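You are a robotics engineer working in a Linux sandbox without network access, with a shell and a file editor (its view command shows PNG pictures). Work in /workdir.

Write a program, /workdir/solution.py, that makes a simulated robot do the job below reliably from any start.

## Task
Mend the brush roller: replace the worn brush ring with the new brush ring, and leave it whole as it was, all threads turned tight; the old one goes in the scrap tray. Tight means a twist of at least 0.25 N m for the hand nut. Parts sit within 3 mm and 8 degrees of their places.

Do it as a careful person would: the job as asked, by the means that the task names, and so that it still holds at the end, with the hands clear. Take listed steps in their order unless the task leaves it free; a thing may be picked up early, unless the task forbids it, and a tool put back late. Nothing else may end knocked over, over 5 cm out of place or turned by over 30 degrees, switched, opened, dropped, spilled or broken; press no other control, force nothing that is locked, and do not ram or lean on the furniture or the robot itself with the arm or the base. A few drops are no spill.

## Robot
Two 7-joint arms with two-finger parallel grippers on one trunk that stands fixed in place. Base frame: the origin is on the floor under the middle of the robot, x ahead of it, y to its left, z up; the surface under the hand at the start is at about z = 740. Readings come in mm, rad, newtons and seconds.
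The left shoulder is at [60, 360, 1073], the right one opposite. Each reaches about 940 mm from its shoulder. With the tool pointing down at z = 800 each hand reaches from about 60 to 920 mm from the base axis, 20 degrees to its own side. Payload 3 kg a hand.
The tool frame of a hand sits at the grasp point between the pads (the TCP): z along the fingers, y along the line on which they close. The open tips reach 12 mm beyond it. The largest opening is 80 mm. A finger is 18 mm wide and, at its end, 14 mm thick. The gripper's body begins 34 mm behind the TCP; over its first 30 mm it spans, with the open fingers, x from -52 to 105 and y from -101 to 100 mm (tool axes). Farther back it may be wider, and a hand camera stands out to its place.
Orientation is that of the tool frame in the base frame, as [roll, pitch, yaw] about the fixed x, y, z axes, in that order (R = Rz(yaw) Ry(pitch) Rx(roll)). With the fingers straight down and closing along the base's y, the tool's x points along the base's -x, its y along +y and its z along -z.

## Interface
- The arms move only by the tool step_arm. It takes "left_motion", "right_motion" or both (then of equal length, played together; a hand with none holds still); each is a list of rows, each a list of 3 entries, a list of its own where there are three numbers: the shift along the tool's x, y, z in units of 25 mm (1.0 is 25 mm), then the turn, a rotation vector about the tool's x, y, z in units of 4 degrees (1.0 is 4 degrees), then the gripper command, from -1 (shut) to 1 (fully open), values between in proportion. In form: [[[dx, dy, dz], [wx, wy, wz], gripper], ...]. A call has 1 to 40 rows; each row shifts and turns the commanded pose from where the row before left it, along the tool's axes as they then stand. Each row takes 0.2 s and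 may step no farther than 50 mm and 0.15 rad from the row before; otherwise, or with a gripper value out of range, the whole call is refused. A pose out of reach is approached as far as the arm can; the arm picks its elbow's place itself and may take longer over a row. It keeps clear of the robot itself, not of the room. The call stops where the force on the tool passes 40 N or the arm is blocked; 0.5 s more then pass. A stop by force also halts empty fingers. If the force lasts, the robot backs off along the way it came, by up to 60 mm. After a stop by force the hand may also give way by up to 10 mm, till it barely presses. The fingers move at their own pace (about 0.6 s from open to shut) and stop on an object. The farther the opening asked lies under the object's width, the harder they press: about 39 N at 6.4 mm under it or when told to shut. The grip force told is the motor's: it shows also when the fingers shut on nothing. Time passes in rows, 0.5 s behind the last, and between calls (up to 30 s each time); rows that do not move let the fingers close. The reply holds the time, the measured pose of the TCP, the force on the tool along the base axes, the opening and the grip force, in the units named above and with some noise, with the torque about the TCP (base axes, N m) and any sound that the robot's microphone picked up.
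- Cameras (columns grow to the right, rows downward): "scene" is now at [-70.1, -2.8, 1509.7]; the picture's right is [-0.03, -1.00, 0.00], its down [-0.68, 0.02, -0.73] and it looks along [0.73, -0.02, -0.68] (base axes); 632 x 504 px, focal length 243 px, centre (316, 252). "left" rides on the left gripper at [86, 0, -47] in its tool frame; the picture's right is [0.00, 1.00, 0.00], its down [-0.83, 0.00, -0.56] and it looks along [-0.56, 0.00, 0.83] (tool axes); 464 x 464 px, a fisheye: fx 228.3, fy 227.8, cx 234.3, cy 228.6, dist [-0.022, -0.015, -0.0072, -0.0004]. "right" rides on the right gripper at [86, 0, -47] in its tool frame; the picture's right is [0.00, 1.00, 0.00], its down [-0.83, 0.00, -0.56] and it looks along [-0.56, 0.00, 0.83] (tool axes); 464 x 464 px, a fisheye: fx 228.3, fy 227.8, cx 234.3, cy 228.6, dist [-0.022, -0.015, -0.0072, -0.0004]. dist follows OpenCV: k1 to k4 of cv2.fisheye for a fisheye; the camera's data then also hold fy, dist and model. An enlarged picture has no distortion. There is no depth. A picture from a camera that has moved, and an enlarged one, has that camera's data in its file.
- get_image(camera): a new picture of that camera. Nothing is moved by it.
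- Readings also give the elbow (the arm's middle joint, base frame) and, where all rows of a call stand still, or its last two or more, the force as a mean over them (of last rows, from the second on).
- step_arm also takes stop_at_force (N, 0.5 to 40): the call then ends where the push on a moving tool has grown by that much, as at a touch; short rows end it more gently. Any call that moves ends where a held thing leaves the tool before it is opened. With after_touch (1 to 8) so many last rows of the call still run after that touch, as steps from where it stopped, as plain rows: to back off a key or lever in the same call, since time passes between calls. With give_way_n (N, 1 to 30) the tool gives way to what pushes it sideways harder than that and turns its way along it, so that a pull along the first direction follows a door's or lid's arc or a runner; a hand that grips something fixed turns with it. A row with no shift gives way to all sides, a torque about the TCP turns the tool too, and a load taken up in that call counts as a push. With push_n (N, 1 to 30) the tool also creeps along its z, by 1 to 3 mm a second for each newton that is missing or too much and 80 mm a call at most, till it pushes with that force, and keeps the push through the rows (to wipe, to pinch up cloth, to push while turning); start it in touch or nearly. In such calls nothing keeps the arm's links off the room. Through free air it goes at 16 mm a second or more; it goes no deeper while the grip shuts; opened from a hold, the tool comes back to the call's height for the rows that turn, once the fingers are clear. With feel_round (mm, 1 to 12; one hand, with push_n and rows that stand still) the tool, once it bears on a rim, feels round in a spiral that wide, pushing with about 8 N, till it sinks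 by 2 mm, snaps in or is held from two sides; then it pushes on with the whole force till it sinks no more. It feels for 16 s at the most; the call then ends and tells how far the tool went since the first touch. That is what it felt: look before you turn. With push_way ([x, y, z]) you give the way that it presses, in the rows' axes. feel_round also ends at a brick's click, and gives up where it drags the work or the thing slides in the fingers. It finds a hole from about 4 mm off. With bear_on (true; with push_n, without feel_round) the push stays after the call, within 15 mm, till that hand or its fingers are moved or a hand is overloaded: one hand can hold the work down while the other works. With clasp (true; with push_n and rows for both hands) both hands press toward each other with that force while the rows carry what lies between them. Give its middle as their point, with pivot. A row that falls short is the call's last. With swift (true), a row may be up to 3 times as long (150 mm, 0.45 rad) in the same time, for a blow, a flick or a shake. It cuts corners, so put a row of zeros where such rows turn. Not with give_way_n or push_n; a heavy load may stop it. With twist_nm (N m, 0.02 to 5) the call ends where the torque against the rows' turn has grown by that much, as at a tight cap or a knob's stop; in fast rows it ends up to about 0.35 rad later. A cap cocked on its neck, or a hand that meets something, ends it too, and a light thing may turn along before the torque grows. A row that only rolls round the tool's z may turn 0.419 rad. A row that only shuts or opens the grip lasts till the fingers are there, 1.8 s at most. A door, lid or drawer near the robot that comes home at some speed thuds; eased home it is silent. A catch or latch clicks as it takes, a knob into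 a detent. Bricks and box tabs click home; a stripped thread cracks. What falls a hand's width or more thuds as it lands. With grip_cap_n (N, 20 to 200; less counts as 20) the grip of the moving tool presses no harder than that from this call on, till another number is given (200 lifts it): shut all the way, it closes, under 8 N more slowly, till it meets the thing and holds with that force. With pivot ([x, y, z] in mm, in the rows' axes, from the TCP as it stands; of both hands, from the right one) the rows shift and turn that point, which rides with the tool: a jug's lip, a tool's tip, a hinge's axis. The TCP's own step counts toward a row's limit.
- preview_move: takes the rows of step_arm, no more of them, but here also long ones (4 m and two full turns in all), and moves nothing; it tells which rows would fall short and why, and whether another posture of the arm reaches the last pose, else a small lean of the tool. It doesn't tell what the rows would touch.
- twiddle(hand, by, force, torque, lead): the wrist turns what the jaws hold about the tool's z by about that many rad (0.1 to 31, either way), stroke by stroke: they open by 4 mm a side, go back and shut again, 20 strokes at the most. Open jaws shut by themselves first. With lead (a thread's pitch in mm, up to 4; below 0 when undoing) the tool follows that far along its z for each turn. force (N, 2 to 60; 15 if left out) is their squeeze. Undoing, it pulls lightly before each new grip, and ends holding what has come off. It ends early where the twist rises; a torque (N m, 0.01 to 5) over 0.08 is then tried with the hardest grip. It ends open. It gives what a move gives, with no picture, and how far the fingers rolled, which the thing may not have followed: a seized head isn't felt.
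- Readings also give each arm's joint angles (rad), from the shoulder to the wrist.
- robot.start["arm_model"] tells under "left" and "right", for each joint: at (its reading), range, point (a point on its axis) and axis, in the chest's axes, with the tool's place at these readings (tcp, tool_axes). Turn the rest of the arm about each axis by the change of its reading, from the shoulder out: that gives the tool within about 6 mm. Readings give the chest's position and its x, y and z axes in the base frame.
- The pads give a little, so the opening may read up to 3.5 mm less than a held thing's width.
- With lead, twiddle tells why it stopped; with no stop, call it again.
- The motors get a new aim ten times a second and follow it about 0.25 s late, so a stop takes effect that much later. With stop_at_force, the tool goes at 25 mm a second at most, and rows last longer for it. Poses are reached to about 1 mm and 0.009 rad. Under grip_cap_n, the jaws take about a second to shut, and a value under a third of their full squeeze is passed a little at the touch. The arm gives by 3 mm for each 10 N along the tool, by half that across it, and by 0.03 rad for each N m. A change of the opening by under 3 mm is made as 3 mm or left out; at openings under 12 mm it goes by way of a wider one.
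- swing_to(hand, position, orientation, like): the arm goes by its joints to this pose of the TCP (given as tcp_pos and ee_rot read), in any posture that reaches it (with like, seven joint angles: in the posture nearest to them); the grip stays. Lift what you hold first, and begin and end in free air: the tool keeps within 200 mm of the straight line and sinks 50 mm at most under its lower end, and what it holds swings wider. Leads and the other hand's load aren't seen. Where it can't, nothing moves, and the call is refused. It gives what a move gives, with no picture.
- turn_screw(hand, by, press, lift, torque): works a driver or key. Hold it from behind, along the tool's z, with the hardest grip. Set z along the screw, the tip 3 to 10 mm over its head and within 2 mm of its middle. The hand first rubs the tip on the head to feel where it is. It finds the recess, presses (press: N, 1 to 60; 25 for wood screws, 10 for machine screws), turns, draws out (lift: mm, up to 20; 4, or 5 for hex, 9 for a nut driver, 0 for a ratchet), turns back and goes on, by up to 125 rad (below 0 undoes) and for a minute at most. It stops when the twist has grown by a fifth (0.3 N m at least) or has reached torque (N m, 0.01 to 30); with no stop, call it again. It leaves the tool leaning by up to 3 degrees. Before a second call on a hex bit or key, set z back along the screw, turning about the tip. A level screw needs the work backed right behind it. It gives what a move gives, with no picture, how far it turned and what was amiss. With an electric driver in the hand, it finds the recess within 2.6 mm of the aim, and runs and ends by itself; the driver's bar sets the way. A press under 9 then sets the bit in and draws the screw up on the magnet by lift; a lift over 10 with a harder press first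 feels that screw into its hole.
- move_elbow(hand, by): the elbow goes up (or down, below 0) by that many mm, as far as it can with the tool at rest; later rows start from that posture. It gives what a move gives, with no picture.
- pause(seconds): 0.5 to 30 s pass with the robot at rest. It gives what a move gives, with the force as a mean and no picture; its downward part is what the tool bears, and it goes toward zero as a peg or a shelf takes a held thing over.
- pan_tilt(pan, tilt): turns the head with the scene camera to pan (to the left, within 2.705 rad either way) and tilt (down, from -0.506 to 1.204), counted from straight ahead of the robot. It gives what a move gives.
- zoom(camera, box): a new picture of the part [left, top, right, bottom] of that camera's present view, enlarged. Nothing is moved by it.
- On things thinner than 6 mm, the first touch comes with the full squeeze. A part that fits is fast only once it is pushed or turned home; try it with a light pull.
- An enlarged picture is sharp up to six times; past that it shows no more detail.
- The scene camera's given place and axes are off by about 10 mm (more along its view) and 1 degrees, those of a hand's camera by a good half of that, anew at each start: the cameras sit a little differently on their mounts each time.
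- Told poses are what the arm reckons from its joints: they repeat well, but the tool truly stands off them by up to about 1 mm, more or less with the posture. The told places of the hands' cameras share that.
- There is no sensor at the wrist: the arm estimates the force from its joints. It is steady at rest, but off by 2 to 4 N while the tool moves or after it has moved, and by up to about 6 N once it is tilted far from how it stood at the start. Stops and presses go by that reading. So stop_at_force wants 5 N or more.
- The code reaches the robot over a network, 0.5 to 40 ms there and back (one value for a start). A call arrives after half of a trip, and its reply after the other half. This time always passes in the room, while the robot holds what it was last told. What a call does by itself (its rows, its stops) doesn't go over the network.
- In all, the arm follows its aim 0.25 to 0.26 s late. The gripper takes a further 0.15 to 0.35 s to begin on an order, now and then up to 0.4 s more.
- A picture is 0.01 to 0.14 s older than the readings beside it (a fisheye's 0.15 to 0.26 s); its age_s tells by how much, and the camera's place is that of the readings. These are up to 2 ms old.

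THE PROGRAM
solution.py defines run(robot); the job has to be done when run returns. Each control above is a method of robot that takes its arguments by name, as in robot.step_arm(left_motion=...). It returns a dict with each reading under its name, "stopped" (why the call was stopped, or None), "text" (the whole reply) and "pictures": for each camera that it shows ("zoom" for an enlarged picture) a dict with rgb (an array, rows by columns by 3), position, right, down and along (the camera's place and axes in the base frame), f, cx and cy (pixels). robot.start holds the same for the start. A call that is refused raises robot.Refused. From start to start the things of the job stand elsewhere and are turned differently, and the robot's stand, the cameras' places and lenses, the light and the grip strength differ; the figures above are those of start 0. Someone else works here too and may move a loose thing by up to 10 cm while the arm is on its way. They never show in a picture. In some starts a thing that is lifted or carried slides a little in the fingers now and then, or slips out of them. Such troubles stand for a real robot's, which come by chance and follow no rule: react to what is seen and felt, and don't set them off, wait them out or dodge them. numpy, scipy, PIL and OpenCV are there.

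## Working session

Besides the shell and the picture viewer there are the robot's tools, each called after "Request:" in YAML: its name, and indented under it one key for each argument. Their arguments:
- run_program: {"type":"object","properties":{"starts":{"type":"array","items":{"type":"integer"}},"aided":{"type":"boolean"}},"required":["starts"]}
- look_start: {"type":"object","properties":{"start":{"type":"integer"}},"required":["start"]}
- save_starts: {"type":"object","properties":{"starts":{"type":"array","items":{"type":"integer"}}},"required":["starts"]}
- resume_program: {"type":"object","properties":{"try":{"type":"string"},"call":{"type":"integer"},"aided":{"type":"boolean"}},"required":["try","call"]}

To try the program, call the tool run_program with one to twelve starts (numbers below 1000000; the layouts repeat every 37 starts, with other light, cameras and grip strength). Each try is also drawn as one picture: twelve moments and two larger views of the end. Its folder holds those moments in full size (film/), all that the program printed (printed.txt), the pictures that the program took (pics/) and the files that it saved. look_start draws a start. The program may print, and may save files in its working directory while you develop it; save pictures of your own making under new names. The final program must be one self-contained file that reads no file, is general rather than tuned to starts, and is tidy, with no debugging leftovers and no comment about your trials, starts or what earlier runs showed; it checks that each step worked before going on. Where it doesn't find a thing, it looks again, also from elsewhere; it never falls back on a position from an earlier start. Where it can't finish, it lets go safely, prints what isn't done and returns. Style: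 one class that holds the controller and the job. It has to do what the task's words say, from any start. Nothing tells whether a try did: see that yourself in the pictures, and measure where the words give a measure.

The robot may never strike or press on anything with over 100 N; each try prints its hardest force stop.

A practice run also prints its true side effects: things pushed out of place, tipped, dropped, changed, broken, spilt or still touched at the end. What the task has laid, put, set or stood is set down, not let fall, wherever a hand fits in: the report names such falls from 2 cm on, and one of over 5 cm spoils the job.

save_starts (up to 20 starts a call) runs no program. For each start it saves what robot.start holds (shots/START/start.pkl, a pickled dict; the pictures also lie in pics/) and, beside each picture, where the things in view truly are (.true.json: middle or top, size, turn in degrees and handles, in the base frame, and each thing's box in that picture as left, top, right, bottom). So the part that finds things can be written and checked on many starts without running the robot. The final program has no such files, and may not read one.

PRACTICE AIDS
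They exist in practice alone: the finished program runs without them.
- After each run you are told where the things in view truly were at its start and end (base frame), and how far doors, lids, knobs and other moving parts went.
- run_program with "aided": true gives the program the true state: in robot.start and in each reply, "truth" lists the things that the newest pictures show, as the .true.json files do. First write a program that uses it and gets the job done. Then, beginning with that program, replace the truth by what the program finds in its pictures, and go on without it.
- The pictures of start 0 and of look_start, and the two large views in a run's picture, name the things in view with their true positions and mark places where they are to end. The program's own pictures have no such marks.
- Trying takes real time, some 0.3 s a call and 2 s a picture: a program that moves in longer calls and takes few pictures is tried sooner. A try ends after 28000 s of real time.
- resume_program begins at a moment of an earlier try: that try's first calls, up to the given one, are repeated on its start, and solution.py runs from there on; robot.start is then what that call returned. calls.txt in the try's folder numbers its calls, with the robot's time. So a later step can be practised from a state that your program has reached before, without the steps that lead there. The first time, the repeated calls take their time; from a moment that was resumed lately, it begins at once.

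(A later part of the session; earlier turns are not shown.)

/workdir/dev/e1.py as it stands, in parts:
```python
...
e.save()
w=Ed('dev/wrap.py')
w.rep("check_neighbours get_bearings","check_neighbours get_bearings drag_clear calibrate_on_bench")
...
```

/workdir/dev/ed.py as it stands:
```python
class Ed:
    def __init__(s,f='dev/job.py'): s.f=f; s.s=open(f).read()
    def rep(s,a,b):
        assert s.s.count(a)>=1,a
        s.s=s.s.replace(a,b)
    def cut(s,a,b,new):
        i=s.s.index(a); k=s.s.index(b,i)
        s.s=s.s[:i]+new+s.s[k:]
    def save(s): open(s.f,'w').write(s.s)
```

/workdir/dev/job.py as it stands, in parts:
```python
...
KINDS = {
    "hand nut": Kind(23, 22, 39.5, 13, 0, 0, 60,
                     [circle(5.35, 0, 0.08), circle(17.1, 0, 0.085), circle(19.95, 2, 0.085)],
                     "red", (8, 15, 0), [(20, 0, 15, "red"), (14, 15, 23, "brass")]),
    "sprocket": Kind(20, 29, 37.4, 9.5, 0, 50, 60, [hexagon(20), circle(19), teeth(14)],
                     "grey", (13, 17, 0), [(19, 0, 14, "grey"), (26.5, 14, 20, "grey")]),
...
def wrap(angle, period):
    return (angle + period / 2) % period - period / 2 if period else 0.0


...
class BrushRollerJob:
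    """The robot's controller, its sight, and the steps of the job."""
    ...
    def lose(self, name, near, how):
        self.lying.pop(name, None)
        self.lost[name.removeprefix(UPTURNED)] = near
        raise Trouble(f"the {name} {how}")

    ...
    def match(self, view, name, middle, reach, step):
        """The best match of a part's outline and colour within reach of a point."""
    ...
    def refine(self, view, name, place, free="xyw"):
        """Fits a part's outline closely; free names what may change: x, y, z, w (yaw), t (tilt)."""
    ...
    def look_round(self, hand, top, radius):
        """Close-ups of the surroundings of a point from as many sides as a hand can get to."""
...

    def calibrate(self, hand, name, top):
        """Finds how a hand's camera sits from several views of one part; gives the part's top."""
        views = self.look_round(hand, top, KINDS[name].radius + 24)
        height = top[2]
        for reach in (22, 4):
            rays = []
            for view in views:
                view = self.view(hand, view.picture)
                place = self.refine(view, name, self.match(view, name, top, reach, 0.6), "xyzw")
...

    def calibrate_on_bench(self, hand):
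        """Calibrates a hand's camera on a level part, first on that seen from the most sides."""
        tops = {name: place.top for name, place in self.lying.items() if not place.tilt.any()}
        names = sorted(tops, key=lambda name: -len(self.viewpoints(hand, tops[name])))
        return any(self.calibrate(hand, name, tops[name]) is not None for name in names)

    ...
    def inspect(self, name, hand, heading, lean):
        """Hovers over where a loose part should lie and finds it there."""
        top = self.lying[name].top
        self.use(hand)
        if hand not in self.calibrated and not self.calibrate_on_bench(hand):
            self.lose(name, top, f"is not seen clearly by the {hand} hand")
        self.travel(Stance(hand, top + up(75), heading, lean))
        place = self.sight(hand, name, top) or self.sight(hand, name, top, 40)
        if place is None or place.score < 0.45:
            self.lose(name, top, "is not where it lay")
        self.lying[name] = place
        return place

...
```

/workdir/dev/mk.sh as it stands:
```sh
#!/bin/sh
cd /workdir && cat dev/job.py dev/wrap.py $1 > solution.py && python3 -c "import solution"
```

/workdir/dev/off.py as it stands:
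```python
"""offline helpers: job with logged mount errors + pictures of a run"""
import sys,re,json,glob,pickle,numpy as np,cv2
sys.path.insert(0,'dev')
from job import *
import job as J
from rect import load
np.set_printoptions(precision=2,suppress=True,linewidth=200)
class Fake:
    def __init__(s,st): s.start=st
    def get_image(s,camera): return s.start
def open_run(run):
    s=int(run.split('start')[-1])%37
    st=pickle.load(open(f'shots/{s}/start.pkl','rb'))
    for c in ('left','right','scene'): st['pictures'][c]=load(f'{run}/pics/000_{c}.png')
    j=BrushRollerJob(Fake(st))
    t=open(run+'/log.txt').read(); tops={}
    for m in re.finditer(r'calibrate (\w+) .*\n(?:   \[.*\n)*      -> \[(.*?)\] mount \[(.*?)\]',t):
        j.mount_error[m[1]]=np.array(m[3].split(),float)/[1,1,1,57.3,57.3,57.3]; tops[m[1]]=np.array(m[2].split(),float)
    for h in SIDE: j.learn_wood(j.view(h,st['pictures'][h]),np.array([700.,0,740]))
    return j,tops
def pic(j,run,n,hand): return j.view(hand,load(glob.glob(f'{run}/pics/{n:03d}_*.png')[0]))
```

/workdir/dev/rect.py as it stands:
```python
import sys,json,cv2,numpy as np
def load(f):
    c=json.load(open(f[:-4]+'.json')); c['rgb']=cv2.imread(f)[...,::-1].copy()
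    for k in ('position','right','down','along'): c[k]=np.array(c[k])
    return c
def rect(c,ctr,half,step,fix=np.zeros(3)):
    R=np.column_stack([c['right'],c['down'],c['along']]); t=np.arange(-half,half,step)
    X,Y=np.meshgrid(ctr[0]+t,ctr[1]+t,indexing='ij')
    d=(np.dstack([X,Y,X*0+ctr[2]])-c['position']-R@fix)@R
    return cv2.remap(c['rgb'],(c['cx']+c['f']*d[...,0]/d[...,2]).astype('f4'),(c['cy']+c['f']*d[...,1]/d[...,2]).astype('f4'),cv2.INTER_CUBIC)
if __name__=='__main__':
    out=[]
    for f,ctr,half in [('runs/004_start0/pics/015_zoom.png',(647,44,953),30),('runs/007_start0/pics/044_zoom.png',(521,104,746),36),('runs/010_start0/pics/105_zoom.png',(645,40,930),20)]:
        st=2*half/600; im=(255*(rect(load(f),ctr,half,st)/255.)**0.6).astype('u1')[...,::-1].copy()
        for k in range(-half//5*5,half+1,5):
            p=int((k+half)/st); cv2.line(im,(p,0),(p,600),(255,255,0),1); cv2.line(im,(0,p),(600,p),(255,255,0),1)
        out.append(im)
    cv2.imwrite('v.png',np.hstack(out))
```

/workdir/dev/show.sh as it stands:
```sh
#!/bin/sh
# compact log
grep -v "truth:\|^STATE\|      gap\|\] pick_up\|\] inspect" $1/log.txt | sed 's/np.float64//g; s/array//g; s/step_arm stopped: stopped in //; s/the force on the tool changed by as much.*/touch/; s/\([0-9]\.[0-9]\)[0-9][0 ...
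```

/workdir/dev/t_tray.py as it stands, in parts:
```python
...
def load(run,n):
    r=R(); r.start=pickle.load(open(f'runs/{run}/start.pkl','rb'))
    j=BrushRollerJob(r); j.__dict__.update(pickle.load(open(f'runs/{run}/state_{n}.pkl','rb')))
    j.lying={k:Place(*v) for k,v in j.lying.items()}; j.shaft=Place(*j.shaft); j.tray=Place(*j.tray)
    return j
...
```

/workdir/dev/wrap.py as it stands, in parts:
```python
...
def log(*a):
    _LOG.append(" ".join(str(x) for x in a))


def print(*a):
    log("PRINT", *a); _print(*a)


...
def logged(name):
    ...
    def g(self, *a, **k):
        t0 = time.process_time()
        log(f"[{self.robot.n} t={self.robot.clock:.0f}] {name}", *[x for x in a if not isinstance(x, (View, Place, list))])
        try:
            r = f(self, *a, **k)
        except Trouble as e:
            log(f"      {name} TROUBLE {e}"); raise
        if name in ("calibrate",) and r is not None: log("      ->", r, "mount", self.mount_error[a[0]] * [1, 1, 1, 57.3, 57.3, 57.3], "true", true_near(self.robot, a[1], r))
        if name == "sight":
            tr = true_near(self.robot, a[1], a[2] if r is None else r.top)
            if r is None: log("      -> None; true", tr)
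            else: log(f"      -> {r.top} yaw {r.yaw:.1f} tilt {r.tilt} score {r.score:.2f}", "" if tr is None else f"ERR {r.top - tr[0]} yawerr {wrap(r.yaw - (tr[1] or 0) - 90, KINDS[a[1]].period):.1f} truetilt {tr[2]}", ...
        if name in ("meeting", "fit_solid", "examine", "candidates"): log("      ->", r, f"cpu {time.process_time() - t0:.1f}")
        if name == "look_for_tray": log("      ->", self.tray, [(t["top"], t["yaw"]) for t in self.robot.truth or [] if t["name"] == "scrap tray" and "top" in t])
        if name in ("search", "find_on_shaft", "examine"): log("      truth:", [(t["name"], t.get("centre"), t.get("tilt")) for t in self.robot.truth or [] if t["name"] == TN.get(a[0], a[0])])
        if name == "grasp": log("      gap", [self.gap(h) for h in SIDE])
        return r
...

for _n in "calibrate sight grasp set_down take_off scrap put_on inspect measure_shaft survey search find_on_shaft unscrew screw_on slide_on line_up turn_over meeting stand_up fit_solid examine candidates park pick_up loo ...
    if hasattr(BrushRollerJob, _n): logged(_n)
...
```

```bash
cd /workdir; sh dev/show.sh runs/054_start57 240 | sed -n '/take_off worn/,$p' | head -60; echo ======; sh dev/show.sh runs/054_start53 240 | sed -n '/take_off worn/,/put_on new/p'
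```

```text
[118 t=414] take_off worn ring
[118 t=414] find_on_shaft worn ring
[120 t=420] sight left worn ring [797.2 90.9 851.7] 6 xyzw
 -> [797.3 90.4 849.6] yaw 0.4 tilt [0. 0.] score 0.78 ERR [ 0.3 0.4 -0.4] yawerr 0.4 truetilt 0 cpu 0.4 share 0.59
[121 t=420] grasp worn ring left -90.0 62
[126 t=429] park left
[127 t=435] set_down [ 557.2 -120. 773.7] left -90.0 62.0
[135 t=452] sight left worn ring [ 557.2 -120. 773.7]
 -> [ 557.6 -119.8 773.7] yaw 0.0 tilt [0. 0.] score 0.78 ERR [0.6 0.2 1.7] yawerr 0.0 truetilt 0 cpu 0.4 share 1.00
[136 t=452] measure_shaft
[138 t=457] sight left shaft [797.2 90.9 951.7] 8
 -> [797.1 90.9 951.7] yaw 0.0 tilt [0. 0.] score 0.79 cpu 0.1 
[139 t=457] scrap
[141 t=466] calibrate_on_bench right
[141 t=466] calibrate right top ring [517.7 39.1 773.7]
 -> [518.8 38.1 778. ] mount [-8.3 1.9 1.7 -0.1 0.6 -0.4] true (([517., 129., 772.]), -90.0, 0)
[176 t=539] sight right worn ring [ 557.6 -119.8 773.7]
 -> [ 562.3 -125.1 773.7] yaw 4.7 tilt [0. 0.] score 0.26 ERR [ 5.3 -5.1 1.7] yawerr 4.7 truetilt 0 cpu 0.4 share 1.00
 inspect TROUBLE the worn ring is not where it lay
 pick_up TROUBLE the worn ring is not where it lay
 scrap TROUBLE the worn ring is not where it lay
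PRINT trying again: the worn ring is not where it lay
[179 t=543] search worn ring [ 557.6 -119.8 773.7]
[182 t=556] candidates left worn ring [ 557.6 -119.8 773.7]
 -> [([ 557.6, -119.8, 773.7]), ([ 558.6, -119.8, 773.7]), ([ 553.6, -121.8, 757.7])] cpu 1.0
[183 t=556] examine worn ring [ 557.6 -119.8 773.7]
[185 t=560] sight left worn ring [ 557.6 -119.8 773.7] 30 xyzwt
 -> [ 558. -119.1 772.9] yaw -0.3 tilt [-0.8 0.2] score 0.88 ERR [1. 0.9 0.9] yawerr -0.3 truetilt 0 cpu 0.5 share 1.00
[186 t=560] sight left upturned worn ring [ 557.6 -119.8 773.7] 30 xyzwt
 -> [ 559.5 -117.8 763. ] yaw -0.6 tilt [-8.1 7.2] score 0.65 ERR [ 2.5 2.2 -9. ] yawerr -0.6 truetilt 0 cpu 0.4 share 1.00
 -> True cpu 0.9
[187 t=560] scrap
[191 t=578] sight right worn ring [ 558. -119.1 773.7]
 -> [ 562.6 -124.8 773.7] yaw 2.8 tilt [0. 0.] score 0.28 ERR [ 5.6 -4.8 1.7] yawerr 2.8 truetilt 0 cpu 0.4 share 1.00
 inspect TROUBLE the worn ring is not where it lay
 pick_up TROUBLE the worn ring is not where it lay
 scrap TROUBLE the worn ring is not where it lay
PRINT trying again: the worn ring is not where it lay
[193 t=581] search worn ring [ 558. -119.1 773.7]
[196 t=594] candidates left worn ring [ 558. -119.1 773.7]
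 -> [([ 558. , -120.1, 773.7]), ([ 558. , -120.1, 773.7]), ([ 554. , -123.1, 757.7])] cpu 1.1
[197 t=594] examine worn ring [ 558. -120.1 773.7]
[199 t=598] sight left worn ring [ 558. -120.1 773.7] 30 xyzwt
 -> [ 558. -118.9 772.7] yaw -0.3 tilt [-0.8 0.2] score 0.86 ERR [1. 1.1 0.7] yawerr -0.3 truetilt 0 cpu 0.5 share 1.00
[200 t=598] sight left upturned worn ring [ 558. -120.1 773.7] 30 xyzwt
 -> [ 559.4 -117.7 762.9] yaw 0.3 tilt [-8.2 6.7] score 0.65 ERR [ 2.4 2.3 -9.1] yawerr 0.3 truetilt 0 cpu 0.3 share 1.00
 -> True cpu 0.9
[201 t=598] scrap
[205 t=616] sight right worn ring [ 558. -118.9 773.7]
 -> [ 562.3 -124.9 773.7] yaw 1.5 tilt [0. 0.] score 0.29 ERR [ 5.3 -4.9 1.7] yawerr 1.5 truetilt 0 cpu 0.3 share 1.00
 inspect TROUBLE the worn ring is not where it lay
 pick_up TROUBLE the worn ring is not where it lay
 scrap TROUBLE the worn ring is not where it lay
PRINT trying again: the worn ring is not where it lay
[207 t=619] search worn ring [ 558. -118.9 773.7]
[210 t=632] candidates left worn ring [ 558. -118.9 773.7]
 -> [([ 557. , -120.9, 773.7]), ([ 558. , -119.9, 773.7]), ([ 554. , -120.9, 757.7])] cpu 1.1
[211 t=632] examine worn ring [ 557. -120.9 773.7]
[213 t=636] sight left worn ring [ 557. -120.9 773.7] 30 xyzwt
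 -> [ 557.7 -119. 772.4] yaw 0.3 tilt [-0.9 0.2] score 0.87 ERR [0.7 1. 0.4] yawerr 0.3 truetilt 0 cpu 0.5 share 1.00
======
[118 t=422] take_off worn ring
[118 t=422] find_on_shaft worn ring
[120 t=428] sight left worn ring [747.1 40. 850.8] 6 xyzw
 -> [746.7 38.5 849. ] yaw 25.0 tilt [0. 0.] score 0.80 ERR [-0.3 -1.5 -1. ] yawerr 25.0 truetilt 0 cpu 0.4 share 0.60
[121 t=428] grasp worn ring left -90.0 62
[126 t=437] park left
[127 t=443] set_down [ 507.1 -240. 772.8] left -90.0 62.0
[135 t=459] sight left worn ring [ 507.1 -240. 772.8]
 -> [ 507.1 -237.5 772.8] yaw -0.0 tilt [0. 0.] score 0.90 ERR [ 0.1 -0.5 0.8] yawerr -0.0 truetilt 0 cpu 0.4 share 1.00
[136 t=459] measure_shaft
[138 t=466] sight left shaft [747.1 40. 950.8] 8
 -> [747.6 40.6 950.8] yaw -0.1 tilt [0. 0.] score 0.84 cpu 0.1 
[139 t=466] scrap
[141 t=474] calibrate_on_bench right
[141 t=474] calibrate right new ring [563.1 64. 772.8]
 -> [566. 57.9 771.3] mount [ -0.8 4.6 -10. -0.4 0. 0.3] true (([565., 59., 772.]), -48.0, 0)
[178 t=549] sight right worn ring [ 507.1 -237.5 772.8]
 -> [ 507.6 -238.1 772.8] yaw 0.4 tilt [0. 0.] score 0.93 ERR [ 0.6 -1.1 0.8] yawerr 0.4 truetilt 0 cpu 0.4 share 1.00
[179 t=549] grasp worn ring right 180.3 0
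[186 t=561] check_neighbours [ 507.6 -238.1 772.8]
[189 t=574] sight left hand nut [ 528. -100.5 763.8]
 -> [ 526.1 -101.9 763.8] yaw -15.0 tilt [0. 0.] score 0.93 ERR [-1.9 -1.9 1.3] yawerr -0.0 truetilt 0 cpu 0.1 share 1.00
[190 t=574] sight left spacer [467.4 -37.3 752.8]
 -> None; true (([747., 40., 818.]), -90.0, 0)
 grasp TROUBLE the worn ring was missed by the jaws
 pick_up TROUBLE the worn ring was missed by the jaws
 scrap TROUBLE the worn ring was missed by the jaws
PRINT trying again: the worn ring was missed by the jaws
[193 t=578] search spacer [467.4 -37.3 752.8]
[194 t=580] candidates left spacer [467.4 -37.3 752.8]
 -> [([465.4, -37.3, 752.8]), ([465.4, -37.3, 746.8])] cpu 0.3
[195 t=580] examine spacer [465.4 -37.3 752.8]
[197 t=584] sight left spacer [465.4 -37.3 752.8] 30 xyzwt
 -> [467.5 -36.6 749.2] yaw 0.0 tilt [-1.3 0.4] score 0.94 ERR [ 0.5 0.4 -2.8] yawerr 0.0 truetilt 0 cpu 0.1 share 1.00
 -> True cpu 0.2
[199 t=586] search worn ring [ 507.6 -238.1 772.8]
[201 t=590] candidates left worn ring [ 507.6 -238.1 772.8]
 -> [([ 441.6, -281.1, 772.8]), ([ 440.6, -281.1, 772.8]), ([ 439.6, -282.1, 756.8])] cpu 1.1
[202 t=590] examine worn ring [ 441.6 -281.1 772.8]
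[204 t=595] sight left worn ring [ 441.6 -281.1 772.8] 30 xyzwt
 -> [ 442.1 -281.1 771.9] yaw -0.4 tilt [-0.6 0.9] score 1.03 ERR [ 0.1 -0.1 -0.1] yawerr 0.6 truetilt 0 cpu 0.4 share 1.00
[205 t=595] sight left upturned worn ring [ 441.6 -281.1 772.8] 30 xyzwt
 -> [ 442.7 -280.1 766.3] yaw -0.2 tilt [2.3 0.8] score 0.54 ERR [ 0.7 0.9 -5.7] yawerr 0.8 truetilt 0 cpu 0.3 share 1.00
 -> True cpu 0.8
[206 t=595] scrap
[211 t=614] sight right worn ring [ 442.1 -281.1 772.8]
 -> [ 442.2 -282.4 772.8] yaw -0.1 tilt [0. 0.] score 0.94 ERR [ 0.2 -1.4 0.8] yawerr 0.9 truetilt 0 cpu 0.3 share 1.00
[212 t=614] grasp worn ring right 179.9 0
[217 t=622] look_for_tray right 180.0 0
 -> Place(top=([ 719.1, -248. , 744.8]), yaw=96, tilt=([0., 0.]), score=1.5) [([717.0, -246.0, 744.0], -83.0)]
[220 t=628] set_down [ 719.1 -248. 776.8] right 180.0 0
 [224 t=637] row 8 (right hand): touch
[227 t=641] sight right worn ring [ 719.1 -248. 776.8]
 -> [ 719.6 -248.8 776.8] yaw -0.0 tilt [0. 0.] score 0.96 ERR [-0.4 -1.8 0.8] yawerr -0.0 truetilt 0 cpu 0.3 share 0.51
[228 t=641] look_for_tray right 180.0 0
 -> Place(top=([ 723.1, -248. , 744.8]), yaw=96, tilt=([0., 0.]), score=1.1) [([717.0, -246.0, 744.0], -83.0)]
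[231 t=646] sight right worn ring [ 719.6 -248.8 776.8]
 -> [ 721.4 -248.6 776.8] yaw -0.0 tilt [0. 0.] score 1.10 ERR [ 1.4 -1.6 0.8] yawerr -0.0 truetilt 0 cpu 0.3 share 0.76
[232 t=646] put_on new ring
```

```bash
cd /workdir && cat > dev/e5.py <<'EOF'
import sys; sys.path.insert(0,'dev')
from ed import Ed
e=Ed()
e.cut("    def calibrate(self, hand, name, top):","    def calibrate_on_bench(",'''    def fit_mount(self, hand, rays, top):
        """Turns and shifts a hand's camera until its rays meet; gives that point and by how much they miss."""
        def misfit(values):
            self.mount_error[hand] = values[:6] * [1, 1, 1, 0.01, 0.01, 0.01]
            errors = [values[:3] / 15, values[3:6] / 2.5, [(values[8] - top[2]) / 8]]
            for picture, ray in rays:
                view = self.view(hand, picture)
                seen = (values[6:] - view.origin) @ view.axes
                errors.append(seen[:2] - ray[:2] * seen[2] / ray[2])
            return np.concatenate(errors)

        fit = least_squares(misfit, np.r_[np.zeros(6), top], loss="soft_l1", f_scale=0.6)
        return fit.x[6:], np.abs(misfit(fit.x)[7:]).reshape(-1, 2).max(axis=1)

    def calibrate(self, hand, name, top):
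        """Finds how a hand's camera sits from several views of one part; gives the part's top."""
        pictures = [view.picture for view in self.look_round(hand, top, KINDS[name].radius + 24)]
        found = top
        for reach in (22, 4):
            rays = []
            for view in (self.view(hand, picture) for picture in pictures):
                place = self.refine(view, name, self.match(view, name, found, reach, 0.6), "xyzw")
                if place.score > 0.25:
                    rays.append((view.picture, (place.top - view.origin) @ view.axes))
            found, misses = self.fit_mount(hand, rays, top)
        if np.sum(misses < 2) < max(3, 0.7 * len(pictures)):
            self.mount_error[hand] = np.zeros(6)
            return None
        self.calibrated.add(hand)
        return found

''')
e.rep('''        if place is None or place.score < 0.45:
            self.lose(name, top, "is not where it lay")
''','''        if place is None or place.score < 0.45:
            self.calibrated &= {self.worker}
            self.lose(name, top, "is not where it lay")
''')
e.save()
w=Ed('dev/wrap.py')
w.rep("check_neighbours get_bearings","check_neighbours fit_mount look_round get_bearings")
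w.rep('''        if name == "sight":''','''        if name == "fit_mount": log("      ->", r)
        if name == "look_round": log("      ->", len(r), "views")
        if name == "sight":''')
w.save()
EOF
python3 dev/e5.py; cat > dev/t_cal.py <<'EOF'
import sys,re,glob
sys.path.insert(0,'dev')
from off import *
for run in sorted(glob.glob('runs/05[34]_*')):
    t=open(run+'/log.txt').read(); calls=open(run+'/calls.txt').read().split('\n')
    j,_=open_run(run)
    # picture number of each picture call
    files=sorted(glob.glob(run+'/pics/*_zoom.png'))
    zooms=[int(c.split()[0]) for c in calls if c.endswith('zoom')]
    assert len(files)==len(zooms),(len(files),len(zooms))
    lines=t.split('\n')
    for i,l in enumerate(lines):
        m=re.match(r'\[(\d+) t=\d+\] calibrate (\w+) (.*) \[(.*)\]',l)
        if not m: continue
        nxt=next(int(k[1]) for k in (re.match(r'\[(\d+) t=',x) for x in lines[i+1:]) if k)
        hand,name,top=m[2],m[3],np.array(m[4].split(),float)
        pics=[load(f) for f,z in zip(files,zooms) if int(m[1])<z<=nxt]
        j.mount_error[hand]=np.zeros(6)
        j.look_round=lambda *a:[j.view(hand,p) for p in pics]
        fm=BrushRollerJob.fit_mount; last=[]
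        def f(*a):
            r=fm(j,*a); last.append(r); return r
        j.fit_mount=f
        r=j.calibrate(hand,name,top)
        print(run[5:],hand,name,len(pics),'views',last[-1][1].round(1),'OK' if r is not None else 'FAIL',last[-1][0].round(1),flush=True)
EOF
python3 dev/t_cal.py
```

```text
053_start36 right hand nut 10 views [0.1 0.2 0.2 0.1 0.2 0.1 0.  0.2 0.2 0.1] OK [597.  -12.3 952.5]
053_start36 left hand nut 10 views [0.1 0.2 0.2 0.5 0.2 0.2 0.1 0.2 0.1 0.1] OK [417.6 -19.2 762.2]
053_start37 left hand nut 9 views [0.1 0.1 0.2 0.  0.1 0.3 0.7 0.5 0. ] OK [647.5  40.3 954.9]
053_start37 right hand nut 10 views [0.3 0.2 0.1 0.1 0.1 0.4 0.2 0.3 0.1 0.2] OK [448.8  39.7 763.8]
053_start38 left hand nut 10 views [0.3 0.1 0.6 0.3 0.1 0.2 0.3 0.1 0.4 0.1] OK [646.7 139.3 953.3]
053_start38 right hand nut 10 views [0.3 0.2 0.1 0.  0.2 0.2 0.3 0.1 0.3 0.1] OK [467.5 141.9 762.8]
053_start39 right hand nut 9 views [0.  0.1 0.2 0.1 0.2 0.4 0.3 0.1 0.1] OK [647.9 -59.2 952.3]
053_start39 left hand nut 10 views [0.1 0.2 0.2 0.2 0.1 0.1 0.3 0.2 0.1 0.1] OK [448.9 -59.6 763.8]
053_start40 right hand nut 10 views [0.2 0.1 0.2 0.1 0.1 0.2 0.1 0.3 0.1 0.1] OK [ 645.7 -259.1  952.9]
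053_start41 right hand nut 9 views [0.2 0.2 0.3 0.1 0.1 0.3 0.3 0.3 0.3] OK [696.3 -10.4 953.3]
053_start41 left hand nut 10 views [0.2 0.1 0.1 0.  0.1 0.1 0.  0.1 0.1 0.1] OK [516.5 -19.8 763.1]
053_start42 right hand nut 10 views [0.6 0.1 0.7 0.2 0.3 0.1 0.8 0.1 0.2 0.2] OK [598.3 -10.6 955.6]
053_start42 left hand nut 10 views [0.1 0.1 0.3 0.7 0.1 0.3 0.  0.2 0.1 0.2] OK [399.1 -19.1 764. ]
053_start43 left hand nut 9 views [0.1 0.1 0.1 0.2 0.1 0.3 0.1 0.1 0.1] OK [647.4  40.1 953.1]
053_start43 right hand nut 10 views [0.1 0.1 0.  0.1 0.  0.1 0.2 0.1 0.1 0.1] OK [446.6  38.3 763.5]
053_start44 right hand nut 8 views [0.2 0.1 0.  0.2 0.8 0.2 0.1 0.5] OK [697.8  -8.2 951.3]
053_start44 left new ring 10 views [0.1 0.2 0.2 0.3 0.1 0.1 0.1 0.2 0.3 0.1] OK [633.2 123.4 771.6]
053_start45 left hand nut 6 views [0.1 0.2 0.2 0.1 0.1 0.1] OK [747.1  90.5 954.1]
053_start45 right end disc 10 views [0.2 0.  0.4 0.2 0.1 0.3 0.4 0.1 0.  0.4] OK [488.6  19.5 754.8]
053_start46 left hand nut 9 views [0.1 0.1 0.2 0.1 0.1 0.2 0.2 0.  0.3] OK [646.5  40.6 953.7]
053_start46 right hand nut 10 views [0.3 0.2 0.2 0.2 0.1 0.1 0.  0.1 0.1 0.3] OK [447.4  39.5 762.5]
053_start47 left hand nut 5 views [0.1 0.1 0.2 0.1 0.2] OK [746.8  40.4 953.9]
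053_start47 right hand nut 10 views [0.1 0.3 0.2 0.1 0.  0.1 0.4 0.3 0.3 0. ] OK [547.7  41.5 763. ]
054_start48 left hand nut 9 views [0.1 0.1 0.3 0.  0.1 0.2 0.4 0.1 0.4] OK [697.5  90.2 953.7]
054_start48 right hand nut 10 views [0.3 0.3 0.2 0.2 0.1 0.2 0.2 0.2 0.  0.2] OK [518.6  79.8 762.5]
054_start49 right hand nut 8 views [0.1 0.2 0.  0.1 0.2 0.1 0.2 0. ] OK [695.5  -9.8 953.1]
054_start49 left hand nut 10 views [0.1 0.5 0.5 0.3 0.1 0.1 0.3 0.1 0.4 0.3] OK [495.3 -20.1 763.3]
054_start50 right hand nut 6 views [0.1 0.1 0.2 0.1 0.  0. ] OK [745.  -60.1 953.6]
054_start50 left hand nut 10 views [0.4 0.3 0.2 0.1 0.1 0.4 0.1 0.2 0.1 0.1] OK [546.4 -60.3 762.9]
054_start51 left hand nut 9 views [0.  0.2 0.1 0.1 0.2 0.2 0.1 0.1 0.2] OK [646.1  39.9 952.8]
054_start51 right hand nut 10 views [0.1 0.1 0.  0.3 0.1 0.2 0.2 0.1 0.2 0.2] OK [446.6  20.3 762.7]
054_start52 left hand nut 7 views [0.2 0.3 0.1 0.2 0.2 0.4 0.1] OK [747.1  90.4 953.6]
054_start52 right end disc 10 views [0.  0.4 0.3 0.2 0.1 0.5 0.3 0.2 0.2 0.3] OK [587.  -18.  755.5]
054_start53 left hand nut 5 views [0.  0.  0.2 0.2 0.1] OK [747.1  40.  953.7]
054_start53 right new ring 10 views [0.1 0.1 0.5 0.3 0.1 0.2 0.3 0.3 0.2 0.6] OK [566.   57.9 771.3]
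054_start54 right hand nut 9 views [0.1 0.2 0.1 0.  0.1 0.1 0.2 0.2 0.1] OK [ 696.6 -110.9  952.1]
054_start54 left hand nut 10 views [0.2 0.  0.2 0.1 0.1 0.3 0.2 0.2 0.3 0.1] OK [ 497.  -120.1  764.4]
054_start55 left hand nut 6 views [0.2 0.1 0.3 0.  0.3 0.1] OK [746.6  90.8 953.2]
054_start55 right end disc 10 views [0.4 0.3 0.3 0.4 0.2 0.3 0.1 0.4 0.4 0.2] OK [587.2 -17.8 756.9]
054_start56 left hand nut 9 views [0.3 0.2 0.2 0.1 0.2 0.6 0.2 0.4 0.1] OK [646.9  39.9 955.2]
054_start56 right hand nut 10 views [0.2 0.1 0.1 0.1 0.1 0.1 0.1 0.1 0.1 0.2] OK [447.8  38.8 764.1]
054_start57 left hand nut 5 views [0.1 0.1 0.4 0.5 0.1] OK [797.3  90.9 954.8]
054_start57 right top ring 10 views [0.9 1.5 0.4 5.1] FAIL [518.8  38.1 778. ]
054_start58 left hand nut 9 views [0.2 0.2 0.1 0.1 0.  0.1 0.1 0.2 0.2] OK [647.   40.6 953.9]
054_start58 right hand nut 10 views [0.1 0.3 0.3 0.  0.1 0.1 0.1 0.1 0.1 0.1] OK [447.6  38.9 763. ]
054_start82 left hand nut 5 views [0.1 0.1 0.1 0.1 0. ] OK [746.7  89.8 953.7]
054_start82 right hand nut 10 views [0.1 0.2 0.1 0.2 0.1 0.7 0.2 0.1 0.1 0.2] OK [547.8  79.7 763.8]
```

```bash
cd /workdir && sed -i 's/np.sum(misses < 2)/np.sum(misses < 1.5)/' dev/job.py && sh dev/mk.sh
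```

```text
(no output)
```

Request:
run_program:
  starts: [57,59,60,61,62,63,64,65,66,67,68,69]
  aided: true

```text
start 57: the program ran to its end; ended at 985 s after 325 calls; force stops 0; side effects: none; picture: runs/055_start57/film.png
truly, at the start (base frame, mm): brush ring middle [797.0, 90.0, 790.0], turned -90.0 degrees; brush ring middle [820.0, 215.0, 756.0], turned 124.0 degrees; brush ring middle [797.0, 90.0, 878.0], turned -90.0 degrees; end disc middle [797.0, 90.0, 902.0], turned -90.0 degrees; sprocket middle [797.0, 90.0, 920.0], turned -90.0 degrees; hand nut middle [797.0, 90.0, 941.0], turned -90.0 degrees; worn brush ring middle [797.0, 90.0, 834.0], turned -90.0 degrees; scrap tray top [775.0, -215.0, 744.0], turned -84.0 degrees; scrap tray middle [775.0, -215.0, 757.0], turned -84.0 degrees
truly, at the end (base frame, mm): brush ring middle [797.0, 90.0, 790.0], turned -90.0 degrees; brush ring middle [797.0, 90.0, 834.0], turned 90.0 degrees; brush ring middle [797.0, 90.0, 878.0], turned -89.0 degrees; end disc middle [797.0, 90.0, 902.0], turned -90.0 degrees; sprocket middle [797.0, 90.0, 920.0], turned -89.0 degrees; hand nut middle [797.0, 90.0, 941.0], turned -152.0 degrees; worn brush ring middle [775.0, -213.0, 760.0], turned -90.0 degrees; scrap tray top [775.0, -215.0, 744.0], turned -84.0 degrees
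done: the roller has its new ring and the worn one is in the scrap tray
END 325 calls, clock 984.7 cpu 32

start 59: the program ran to its end; ended at 1062 s after 348 calls; force stops 0; side effects: none; picture: runs/055_start59/film.png
truly, at the start (base frame, mm): brush ring middle [697.0, -10.0, 790.0], turned -90.0 degrees; brush ring middle [670.0, 223.0, 756.0], turned 152.0 degrees; brush ring middle [697.0, -10.0, 878.0], turned -90.0 degrees; end disc middle [697.0, -10.0, 902.0], turned -90.0 degrees; sprocket middle [697.0, -10.0, 920.0], turned -90.0 degrees; hand nut middle [697.0, -10.0, 941.0], turned -90.0 degrees; worn brush ring middle [697.0, -10.0, 834.0], turned -90.0 degrees; scrap tray top [702.0, -335.0, 744.0], turned -117.0 degrees; soft finger middle [716.0, 458.0, 797.0], turned -90.0 degrees
truly, at the end (base frame, mm): brush ring middle [697.0, -10.0, 790.0], turned -90.0 degrees; spacer middle [697.0, -10.0, 812.0], turned -90.0 degrees; brush ring middle [697.0, -10.0, 834.0], turned 150.0 degrees; brush ring middle [697.0, -10.0, 878.0], turned -90.0 degrees; end disc middle [697.0, -11.0, 902.0], turned -91.0 degrees; sprocket middle [697.0, -10.0, 920.0], turned -90.0 degrees; hand nut middle [697.0, -10.0, 941.0], turned 41.0 degrees; worn brush ring middle [704.0, -335.0, 760.0], turned -90.0 degrees; scrap tray top [702.0, -335.0, 744.0], turned -117.0 degrees; air elbow middle [621.0, 530.0, 764.0], turned -90.0 degrees; air elbow middle [621.0, 482.0, 764.0], turned -90.0 degrees
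done: the roller has its new ring and the worn one is in the scrap tray
END 348 calls, clock 1061.6 cpu 34

start 60: the program ran to its end; ended at 1005 s after 337 calls; force stops 0; side effects: none; picture: runs/055_start60/film.png
truly, at the start (base frame, mm): brush ring middle [597.0, 90.0, 790.0], turned -90.0 degrees; brush ring middle [523.0, 257.0, 756.0], turned 47.0 degrees; brush ring middle [597.0, 90.0, 878.0], turned -90.0 degrees; end disc middle [597.0, 90.0, 902.0], turned -90.0 degrees; sprocket middle [597.0, 90.0, 920.0], turned -90.0 degrees; hand nut middle [597.0, 90.0, 941.0], turned -90.0 degrees; worn brush ring middle [597.0, 90.0, 834.0], turned -90.0 degrees; scrap tray top [723.0, -211.0, 744.0], turned -108.0 degrees; soft finger middle [616.0, 558.0, 797.0], turned -90.0 degrees
truly, at the end (base frame, mm): brush ring middle [597.0, 90.0, 790.0], turned -90.0 degrees; brush ring middle [597.0, 90.0, 834.0], turned 30.0 degrees; spacer middle [597.0, 91.0, 856.0], turned -89.0 degrees; brush ring middle [597.0, 90.0, 878.0], turned -90.0 degrees; end disc middle [598.0, 90.0, 902.0], turned -90.0 degrees; sprocket middle [597.0, 90.0, 920.0], turned -90.0 degrees; hand nut middle [597.0, 90.0, 941.0], turned -139.0 degrees; worn brush ring middle [723.0, -209.0, 760.0], turned -90.0 degrees; scrap tray top [723.0, -211.0, 744.0], turned -108.0 degrees; air elbow middle [521.0, 582.0, 764.0], turned -90.0 degrees; soft finger middle [616.0, 558.0, 797.0], turned -90.0 degrees; air elbow middle [521.0, 630.0, 764.0], turned -90.0 degrees; soft finger middle [616.0, 616.0, 797.0], turned -90.0 degrees; electric cross screwdriver middle [716.0, 660.0, 899.0], turned -90.0 degrees; soft finger middle [616.0, 674.0,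 797.0], turned -90.0 degrees; screw and elbow holder middle [527.0, 650.0, 748.0], turned -90.0 degrees
done: the roller has its new ring and the worn one is in the scrap tray
END 337 calls, clock 1005.3 cpu 35

start 61: the program ran to its end; ended at 1047 s after 358 calls; force stops 0; side effects: none; picture: runs/055_start61/film.png
truly, at the start (base frame, mm): brush ring middle [697.0, 90.0, 790.0], turned -90.0 degrees; brush ring middle [849.0, 200.0, 756.0], turned 81.0 degrees; brush ring middle [697.0, 90.0, 878.0], turned -90.0 degrees; end disc middle [697.0, 90.0, 902.0], turned -90.0 degrees; sprocket middle [697.0, 90.0, 920.0], turned -90.0 degrees; hand nut middle [697.0, 90.0, 941.0], turned -90.0 degrees; worn brush ring middle [697.0, 90.0, 834.0], turned -90.0 degrees; scrap tray top [685.0, -164.0, 744.0], turned -116.0 degrees; scrap tray middle [685.0, -164.0, 757.0], turned -116.0 degrees
truly, at the end (base frame, mm): brush ring middle [697.0, 90.0, 790.0], turned -90.0 degrees; brush ring middle [697.0, 90.0, 834.0], turned 26.0 degrees; brush ring middle [697.0, 90.0, 878.0], turned -91.0 degrees; end disc middle [698.0, 90.0, 902.0], turned -86.0 degrees; sprocket middle [697.0, 90.0, 920.0], turned -90.0 degrees; hand nut middle [697.0, 90.0, 941.0], turned -155.0 degrees; worn brush ring middle [688.0, -165.0, 760.0], turned -90.0 degrees; scrap tray top [685.0, -164.0, 744.0], turned -116.0 degrees; air elbow middle [621.0, 582.0, 764.0], turned -90.0 degrees; air elbow middle [621.0, 630.0, 764.0], turned -90.0 degrees
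trying again: the top ring slipped out of the fingers
done: the roller has its new ring and the worn one is in the scrap tray
END 358 calls, clock 1047.0 cpu 37

start 62: the program ran to its end; ended at 1014 s after 331 calls; force stops 0; side effects: none; picture: runs/055_start62/film.png
truly, at the start (base frame, mm): brush ring middle [647.0, 90.0, 790.0], turned -90.0 degrees; brush ring middle [743.0, 296.0, 756.0], turned -79.0 degrees; brush ring middle [647.0, 90.0, 878.0], turned -90.0 degrees; end disc middle [647.0, 90.0, 902.0], turned -90.0 degrees; sprocket middle [647.0, 90.0, 920.0], turned -90.0 degrees; hand nut middle [647.0, 90.0, 941.0], turned -90.0 degrees; worn brush ring middle [647.0, 90.0, 834.0], turned -90.0 degrees; scrap tray top [619.0, -213.0, 744.0], turned -88.0 degrees; scrap tray middle [619.0, -213.0, 757.0], turned -88.0 degrees
truly, at the end (base frame, mm): brush ring middle [647.0, 90.0, 790.0], turned -90.0 degrees; brush ring middle [647.0, 90.0, 834.0], turned -149.0 degrees; spacer middle [647.0, 90.0, 856.0], turned -90.0 degrees; brush ring middle [647.0, 90.0, 878.0], turned -90.0 degrees; end disc middle [648.0, 90.0, 902.0], turned -90.0 degrees; sprocket middle [647.0, 91.0, 920.0], turned -90.0 degrees; hand nut middle [647.0, 90.0, 941.0], turned -145.0 degrees; worn brush ring middle [622.0, -213.0, 760.0], turned -90.0 degrees; scrap tray top [619.0, -213.0, 744.0], turned -88.0 degrees; air elbow middle [571.0, 582.0, 764.0], turned -90.0 degrees; air elbow middle [571.0, 630.0, 764.0], turned -90.0 degrees; soft finger middle [666.0, 558.0, 797.0], turned -90.0 degrees; soft finger middle [666.0, 616.0, 797.0], turned -90.0 degrees
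done: the roller has its new ring and the worn one is in the scrap tray
END 331 calls, clock 1013.8 cpu 34

start 63: the program ran to its end; ended at 1004 s after 331 calls; force stops 0; side effects: none; picture: runs/055_start63/film.png
truly, at the start (base frame, mm): brush ring middle [647.0, 40.0, 790.0], turned -90.0 degrees; brush ring middle [640.0, 221.0, 756.0], turned -35.0 degrees; brush ring middle [647.0, 40.0, 878.0], turned -90.0 degrees; end disc middle [647.0, 40.0, 902.0], turned -90.0 degrees; sprocket middle [647.0, 40.0, 920.0], turned -90.0 degrees; hand nut middle [647.0, 40.0, 941.0], turned -90.0 degrees; worn brush ring middle [647.0, 40.0, 834.0], turned -90.0 degrees; scrap tray top [683.0, -153.0, 744.0], turned -93.0 degrees; soft finger middle [666.0, 508.0, 797.0], turned -90.0 degrees; electric cross screwdriver middle [766.0, 610.0, 899.0], turned -90.0 degrees
truly, at the end (base frame, mm): brush ring middle [647.0, 40.0, 790.0], turned -90.0 degrees; brush ring middle [647.0, 40.0, 834.0], turned -90.0 degrees; brush ring middle [647.0, 40.0, 878.0], turned -89.0 degrees; end disc middle [647.0, 40.0, 902.0], turned -90.0 degrees; sprocket middle [647.0, 40.0, 920.0], turned -90.0 degrees; hand nut middle [647.0, 40.0, 941.0], turned -159.0 degrees; worn brush ring middle [683.0, -156.0, 760.0], turned -90.0 degrees; scrap tray top [683.0, -153.0, 744.0], turned -93.0 degrees; air elbow middle [571.0, 532.0, 764.0], turned -90.0 degrees; air elbow middle [571.0, 580.0, 764.0], turned -90.0 degrees; soft finger middle [666.0, 508.0, 797.0], turned -90.0 degrees; soft finger middle [666.0, 566.0, 797.0], turned -90.0 degrees; screw and elbow holder middle [577.0, 600.0, 748.0], turned -90.0 degrees; soft finger middle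 [666.0, 624.0, 797.0], turned -90.0 degrees; electric cross screwdriver middle [766.0, 610.0, 899.0], turned -90.0 degrees
done: the roller has its new ring and the worn one is in the scrap tray
END 331 calls, clock 1003.7 cpu 33

start 64: the program ran to its end; ended at 996 s after 332 calls; force stops 0; side effects: none; picture: runs/055_start64/film.png
truly, at the start (base frame, mm): brush ring middle [697.0, 40.0, 790.0], turned -90.0 degrees; brush ring middle [666.0, 235.0, 756.0], turned -35.0 degrees; brush ring middle [697.0, 40.0, 878.0], turned -90.0 degrees; end disc middle [697.0, 40.0, 902.0], turned -90.0 degrees; sprocket middle [697.0, 40.0, 920.0], turned -90.0 degrees; hand nut middle [697.0, 40.0, 941.0], turned -90.0 degrees; worn brush ring middle [697.0, 40.0, 834.0], turned -90.0 degrees; scrap tray top [793.0, -227.0, 744.0], turned -84.0 degrees; scrap tray middle [793.0, -227.0, 757.0], turned -84.0 degrees
truly, at the end (base frame, mm): brush ring middle [697.0, 40.0, 790.0], turned -90.0 degrees; spacer middle [697.0, 40.0, 812.0], turned -90.0 degrees; brush ring middle [697.0, 40.0, 834.0], turned -90.0 degrees; brush ring middle [697.0, 40.0, 878.0], turned -90.0 degrees; end disc middle [698.0, 40.0, 902.0], turned -90.0 degrees; sprocket middle [697.0, 40.0, 920.0], turned -90.0 degrees; hand nut middle [697.0, 40.0, 941.0], turned -146.0 degrees; worn brush ring middle [799.0, -227.0, 760.0], turned -90.0 degrees; scrap tray top [793.0, -227.0, 744.0], turned -84.0 degrees; air elbow middle [621.0, 532.0, 764.0], turned -90.0 degrees; air elbow middle [621.0, 580.0, 764.0], turned -90.0 degrees
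done: the roller has its new ring and the worn one is in the scrap tray
END 332 calls, clock 996.0 cpu 34

start 65: the program ran to its end; ended at 997 s after 325 calls; force stops 0; side effects: none; picture: runs/055_start65/film.png
truly, at the start (base frame, mm): brush ring middle [747.0, 40.0, 790.0], turned -90.0 degrees; brush ring middle [704.0, 201.0, 756.0], turned -50.0 degrees; brush ring middle [747.0, 40.0, 878.0], turned -90.0 degrees; end disc middle [747.0, 40.0, 902.0], turned -90.0 degrees; sprocket middle [747.0, 40.0, 920.0], turned -90.0 degrees; hand nut middle [747.0, 40.0, 941.0], turned -90.0 degrees; worn brush ring middle [747.0, 40.0, 834.0], turned -90.0 degrees; scrap tray top [805.0, -287.0, 744.0], turned -98.0 degrees
truly, at the end (base frame, mm): brush ring middle [747.0, 40.0, 790.0], turned -90.0 degrees; brush ring middle [747.0, 40.0, 834.0], turned -30.0 degrees; brush ring middle [746.0, 40.0, 878.0], turned -90.0 degrees; end disc middle [747.0, 41.0, 902.0], turned -90.0 degrees; sprocket middle [747.0, 40.0, 920.0], turned -90.0 degrees; hand nut middle [747.0, 40.0, 941.0], turned -131.0 degrees; worn brush ring middle [807.0, -289.0, 760.0], turned -90.0 degrees; scrap tray top [805.0, -287.0, 744.0], turned -98.0 degrees
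done: the roller has its new ring and the worn one is in the scrap tray
END 325 calls, clock 997.0 cpu 33

start 66: the program ran to its end; ended at 1104 s after 389 calls; force stops 0; side effects: none; picture: runs/055_start66/film.png
truly, at the start (base frame, mm): brush ring middle [697.0, -110.0, 790.0], turned -90.0 degrees; brush ring middle [735.0, 130.0, 756.0], turned -77.0 degrees; brush ring middle [697.0, -110.0, 878.0], turned -90.0 degrees; end disc middle [697.0, -110.0, 902.0], turned -90.0 degrees; sprocket middle [697.0, -110.0, 920.0], turned -90.0 degrees; hand nut middle [697.0, -110.0, 941.0], turned -90.0 degrees; worn brush ring middle [697.0, -110.0, 834.0], turned -90.0 degrees; scrap tray top [777.0, -320.0, 744.0], turned -95.0 degrees; electric cross screwdriver middle [816.0, 460.0, 899.0], turned -90.0 degrees
truly, at the end (base frame, mm): brush ring middle [697.0, -110.0, 790.0], turned -90.0 degrees; spacer middle [697.0, -110.0, 812.0], turned -90.0 degrees; brush ring middle [697.0, -110.0, 834.0], turned -88.0 degrees; spacer middle [697.0, -111.0, 856.0], turned -91.0 degrees; brush ring middle [697.0, -110.0, 878.0], turned -90.0 degrees; end disc middle [698.0, -110.0, 902.0], turned -90.0 degrees; sprocket middle [697.0, -110.0, 920.0], turned -90.0 degrees; hand nut middle [697.0, -110.0, 941.0], turned 40.0 degrees; worn brush ring middle [782.0, -324.0, 760.0], turned -94.0 degrees; scrap tray top [777.0, -320.0, 744.0], turned -95.0 degrees; air elbow middle [621.0, 430.0, 764.0], turned -90.0 degrees
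trying again: the worn ring slipped out of the fingers
trying again: the new ring slipped out of the fingers
done: the roller has its new ring and the worn one is in the scrap tray
END 389 calls, clock 1104.4 cpu 41

start 67: the program ran to its end; ended at 1088 s after 377 calls; force stops 0; side effects: none; picture: runs/055_start67/film.png
truly, at the start (base frame, mm): brush ring middle [747.0, -10.0, 790.0], turned -90.0 degrees; brush ring middle [669.0, 147.0, 756.0], turned 178.0 degrees; brush ring middle [747.0, -10.0, 878.0], turned -90.0 degrees; end disc middle [747.0, -10.0, 902.0], turned -90.0 degrees; sprocket middle [747.0, -10.0, 920.0], turned -90.0 degrees; hand nut middle [747.0, -10.0, 941.0], turned -90.0 degrees; worn brush ring middle [747.0, -10.0, 834.0], turned -90.0 degrees; scrap tray top [753.0, -337.0, 744.0], turned -99.0 degrees
truly, at the end (base frame, mm): brush ring middle [747.0, -10.0, 790.0], turned -90.0 degrees; brush ring middle [747.0, -10.0, 834.0], turned 150.0 degrees; brush ring middle [747.0, -9.0, 878.0], turned -90.0 degrees; end disc middle [747.0, -11.0, 902.0], turned -91.0 degrees; sprocket middle [747.0, -10.0, 920.0], turned -90.0 degrees; hand nut middle [747.0, -10.0, 941.0], turned 41.0 degrees; worn brush ring middle [754.0, -339.0, 760.0], turned -91.0 degrees; scrap tray top [753.0, -337.0, 744.0], turned -99.0 degrees
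trying again: the sprocket slipped out of the fingers
trying again: the worn ring slipped out of the fingers
trying again: the top ring slipped out of the fingers
done: the roller has its new ring and the worn one is in the scrap tray
END 377 calls, clock 1087.7 cpu 45

start 68: the program ran to its end; ended at 1014 s after 347 calls; force stops 0; side effects: none; picture: runs/055_start68/film.png
truly, at the start (base frame, mm): brush ring middle [697.0, -110.0, 790.0], turned -90.0 degrees; brush ring middle [745.0, 224.0, 756.0], turned -131.0 degrees; brush ring middle [697.0, -110.0, 878.0], turned -90.0 degrees; end disc middle [697.0, -110.0, 902.0], turned -90.0 degrees; sprocket middle [697.0, -110.0, 920.0], turned -90.0 degrees; hand nut middle [697.0, -110.0, 941.0], turned -90.0 degrees; worn brush ring middle [697.0, -110.0, 834.0], turned -90.0 degrees; scrap tray top [672.0, -288.0, 744.0], turned -94.0 degrees
truly, at the end (base frame, mm): brush ring middle [697.0, -110.0, 790.0], turned -90.0 degrees; spacer middle [697.0, -110.0, 812.0], turned -90.0 degrees; brush ring middle [697.0, -110.0, 834.0], turned -149.0 degrees; spacer middle [697.0, -109.0, 856.0], turned -90.0 degrees; brush ring middle [697.0, -110.0, 878.0], turned -90.0 degrees; end disc middle [697.0, -111.0, 902.0], turned -90.0 degrees; sprocket middle [697.0, -110.0, 920.0], turned -90.0 degrees; hand nut middle [697.0, -110.0, 941.0], turned 36.0 degrees; worn brush ring middle [673.0, -292.0, 760.0], turned -90.0 degrees; scrap tray top [672.0, -288.0, 744.0], turned -94.0 degrees; air elbow middle [621.0, 430.0, 764.0], turned -90.0 degrees
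done: the roller has its new ring and the worn one is in the scrap tray
END 347 calls, clock 1013.9 cpu 35

start 69: the program ran to its end; ended at 1099 s after 386 calls; force stops 0; side effects: none; picture: runs/055_start69/film.png
truly, at the start (base frame, mm): brush ring middle [697.0, 90.0, 790.0], turned -90.0 degrees; brush ring middle [644.0, 458.0, 756.0], turned -178.0 degrees; brush ring middle [697.0, 90.0, 878.0], turned -90.0 degrees; end disc middle [697.0, 90.0, 902.0], turned -90.0 degrees; sprocket middle [697.0, 90.0, 920.0], turned -90.0 degrees; hand nut middle [697.0, 90.0, 941.0], turned -90.0 degrees; worn brush ring middle [697.0, 90.0, 834.0], turned -90.0 degrees; scrap tray top [731.0, -228.0, 744.0], turned -85.0 degrees
truly, at the end (base frame, mm): brush ring middle [697.0, 90.0, 790.0], turned -90.0 degrees; spacer middle [697.0, 90.0, 812.0], turned -90.0 degrees; brush ring middle [697.0, 90.0, 834.0], turned -90.0 degrees; brush ring middle [696.0, 90.0, 878.0], turned -90.0 degrees; end disc middle [697.0, 90.0, 902.0], turned -86.0 degrees; sprocket middle [697.0, 90.0, 920.0], turned -90.0 degrees; hand nut middle [697.0, 90.0, 941.0], turned -88.0 degrees; worn brush ring middle [734.0, -229.0, 760.0], turned -90.0 degrees; scrap tray top [731.0, -228.0, 744.0], turned -85.0 degrees; air elbow middle [621.0, 582.0, 764.0], turned -90.0 degrees
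trying again: the hand nut slipped out of the fingers
trying again: the new ring slipped out of the fingers
done: the roller has its new ring and the worn one is in the scrap tray
END 386 calls, clock 1098.9 cpu 40
```

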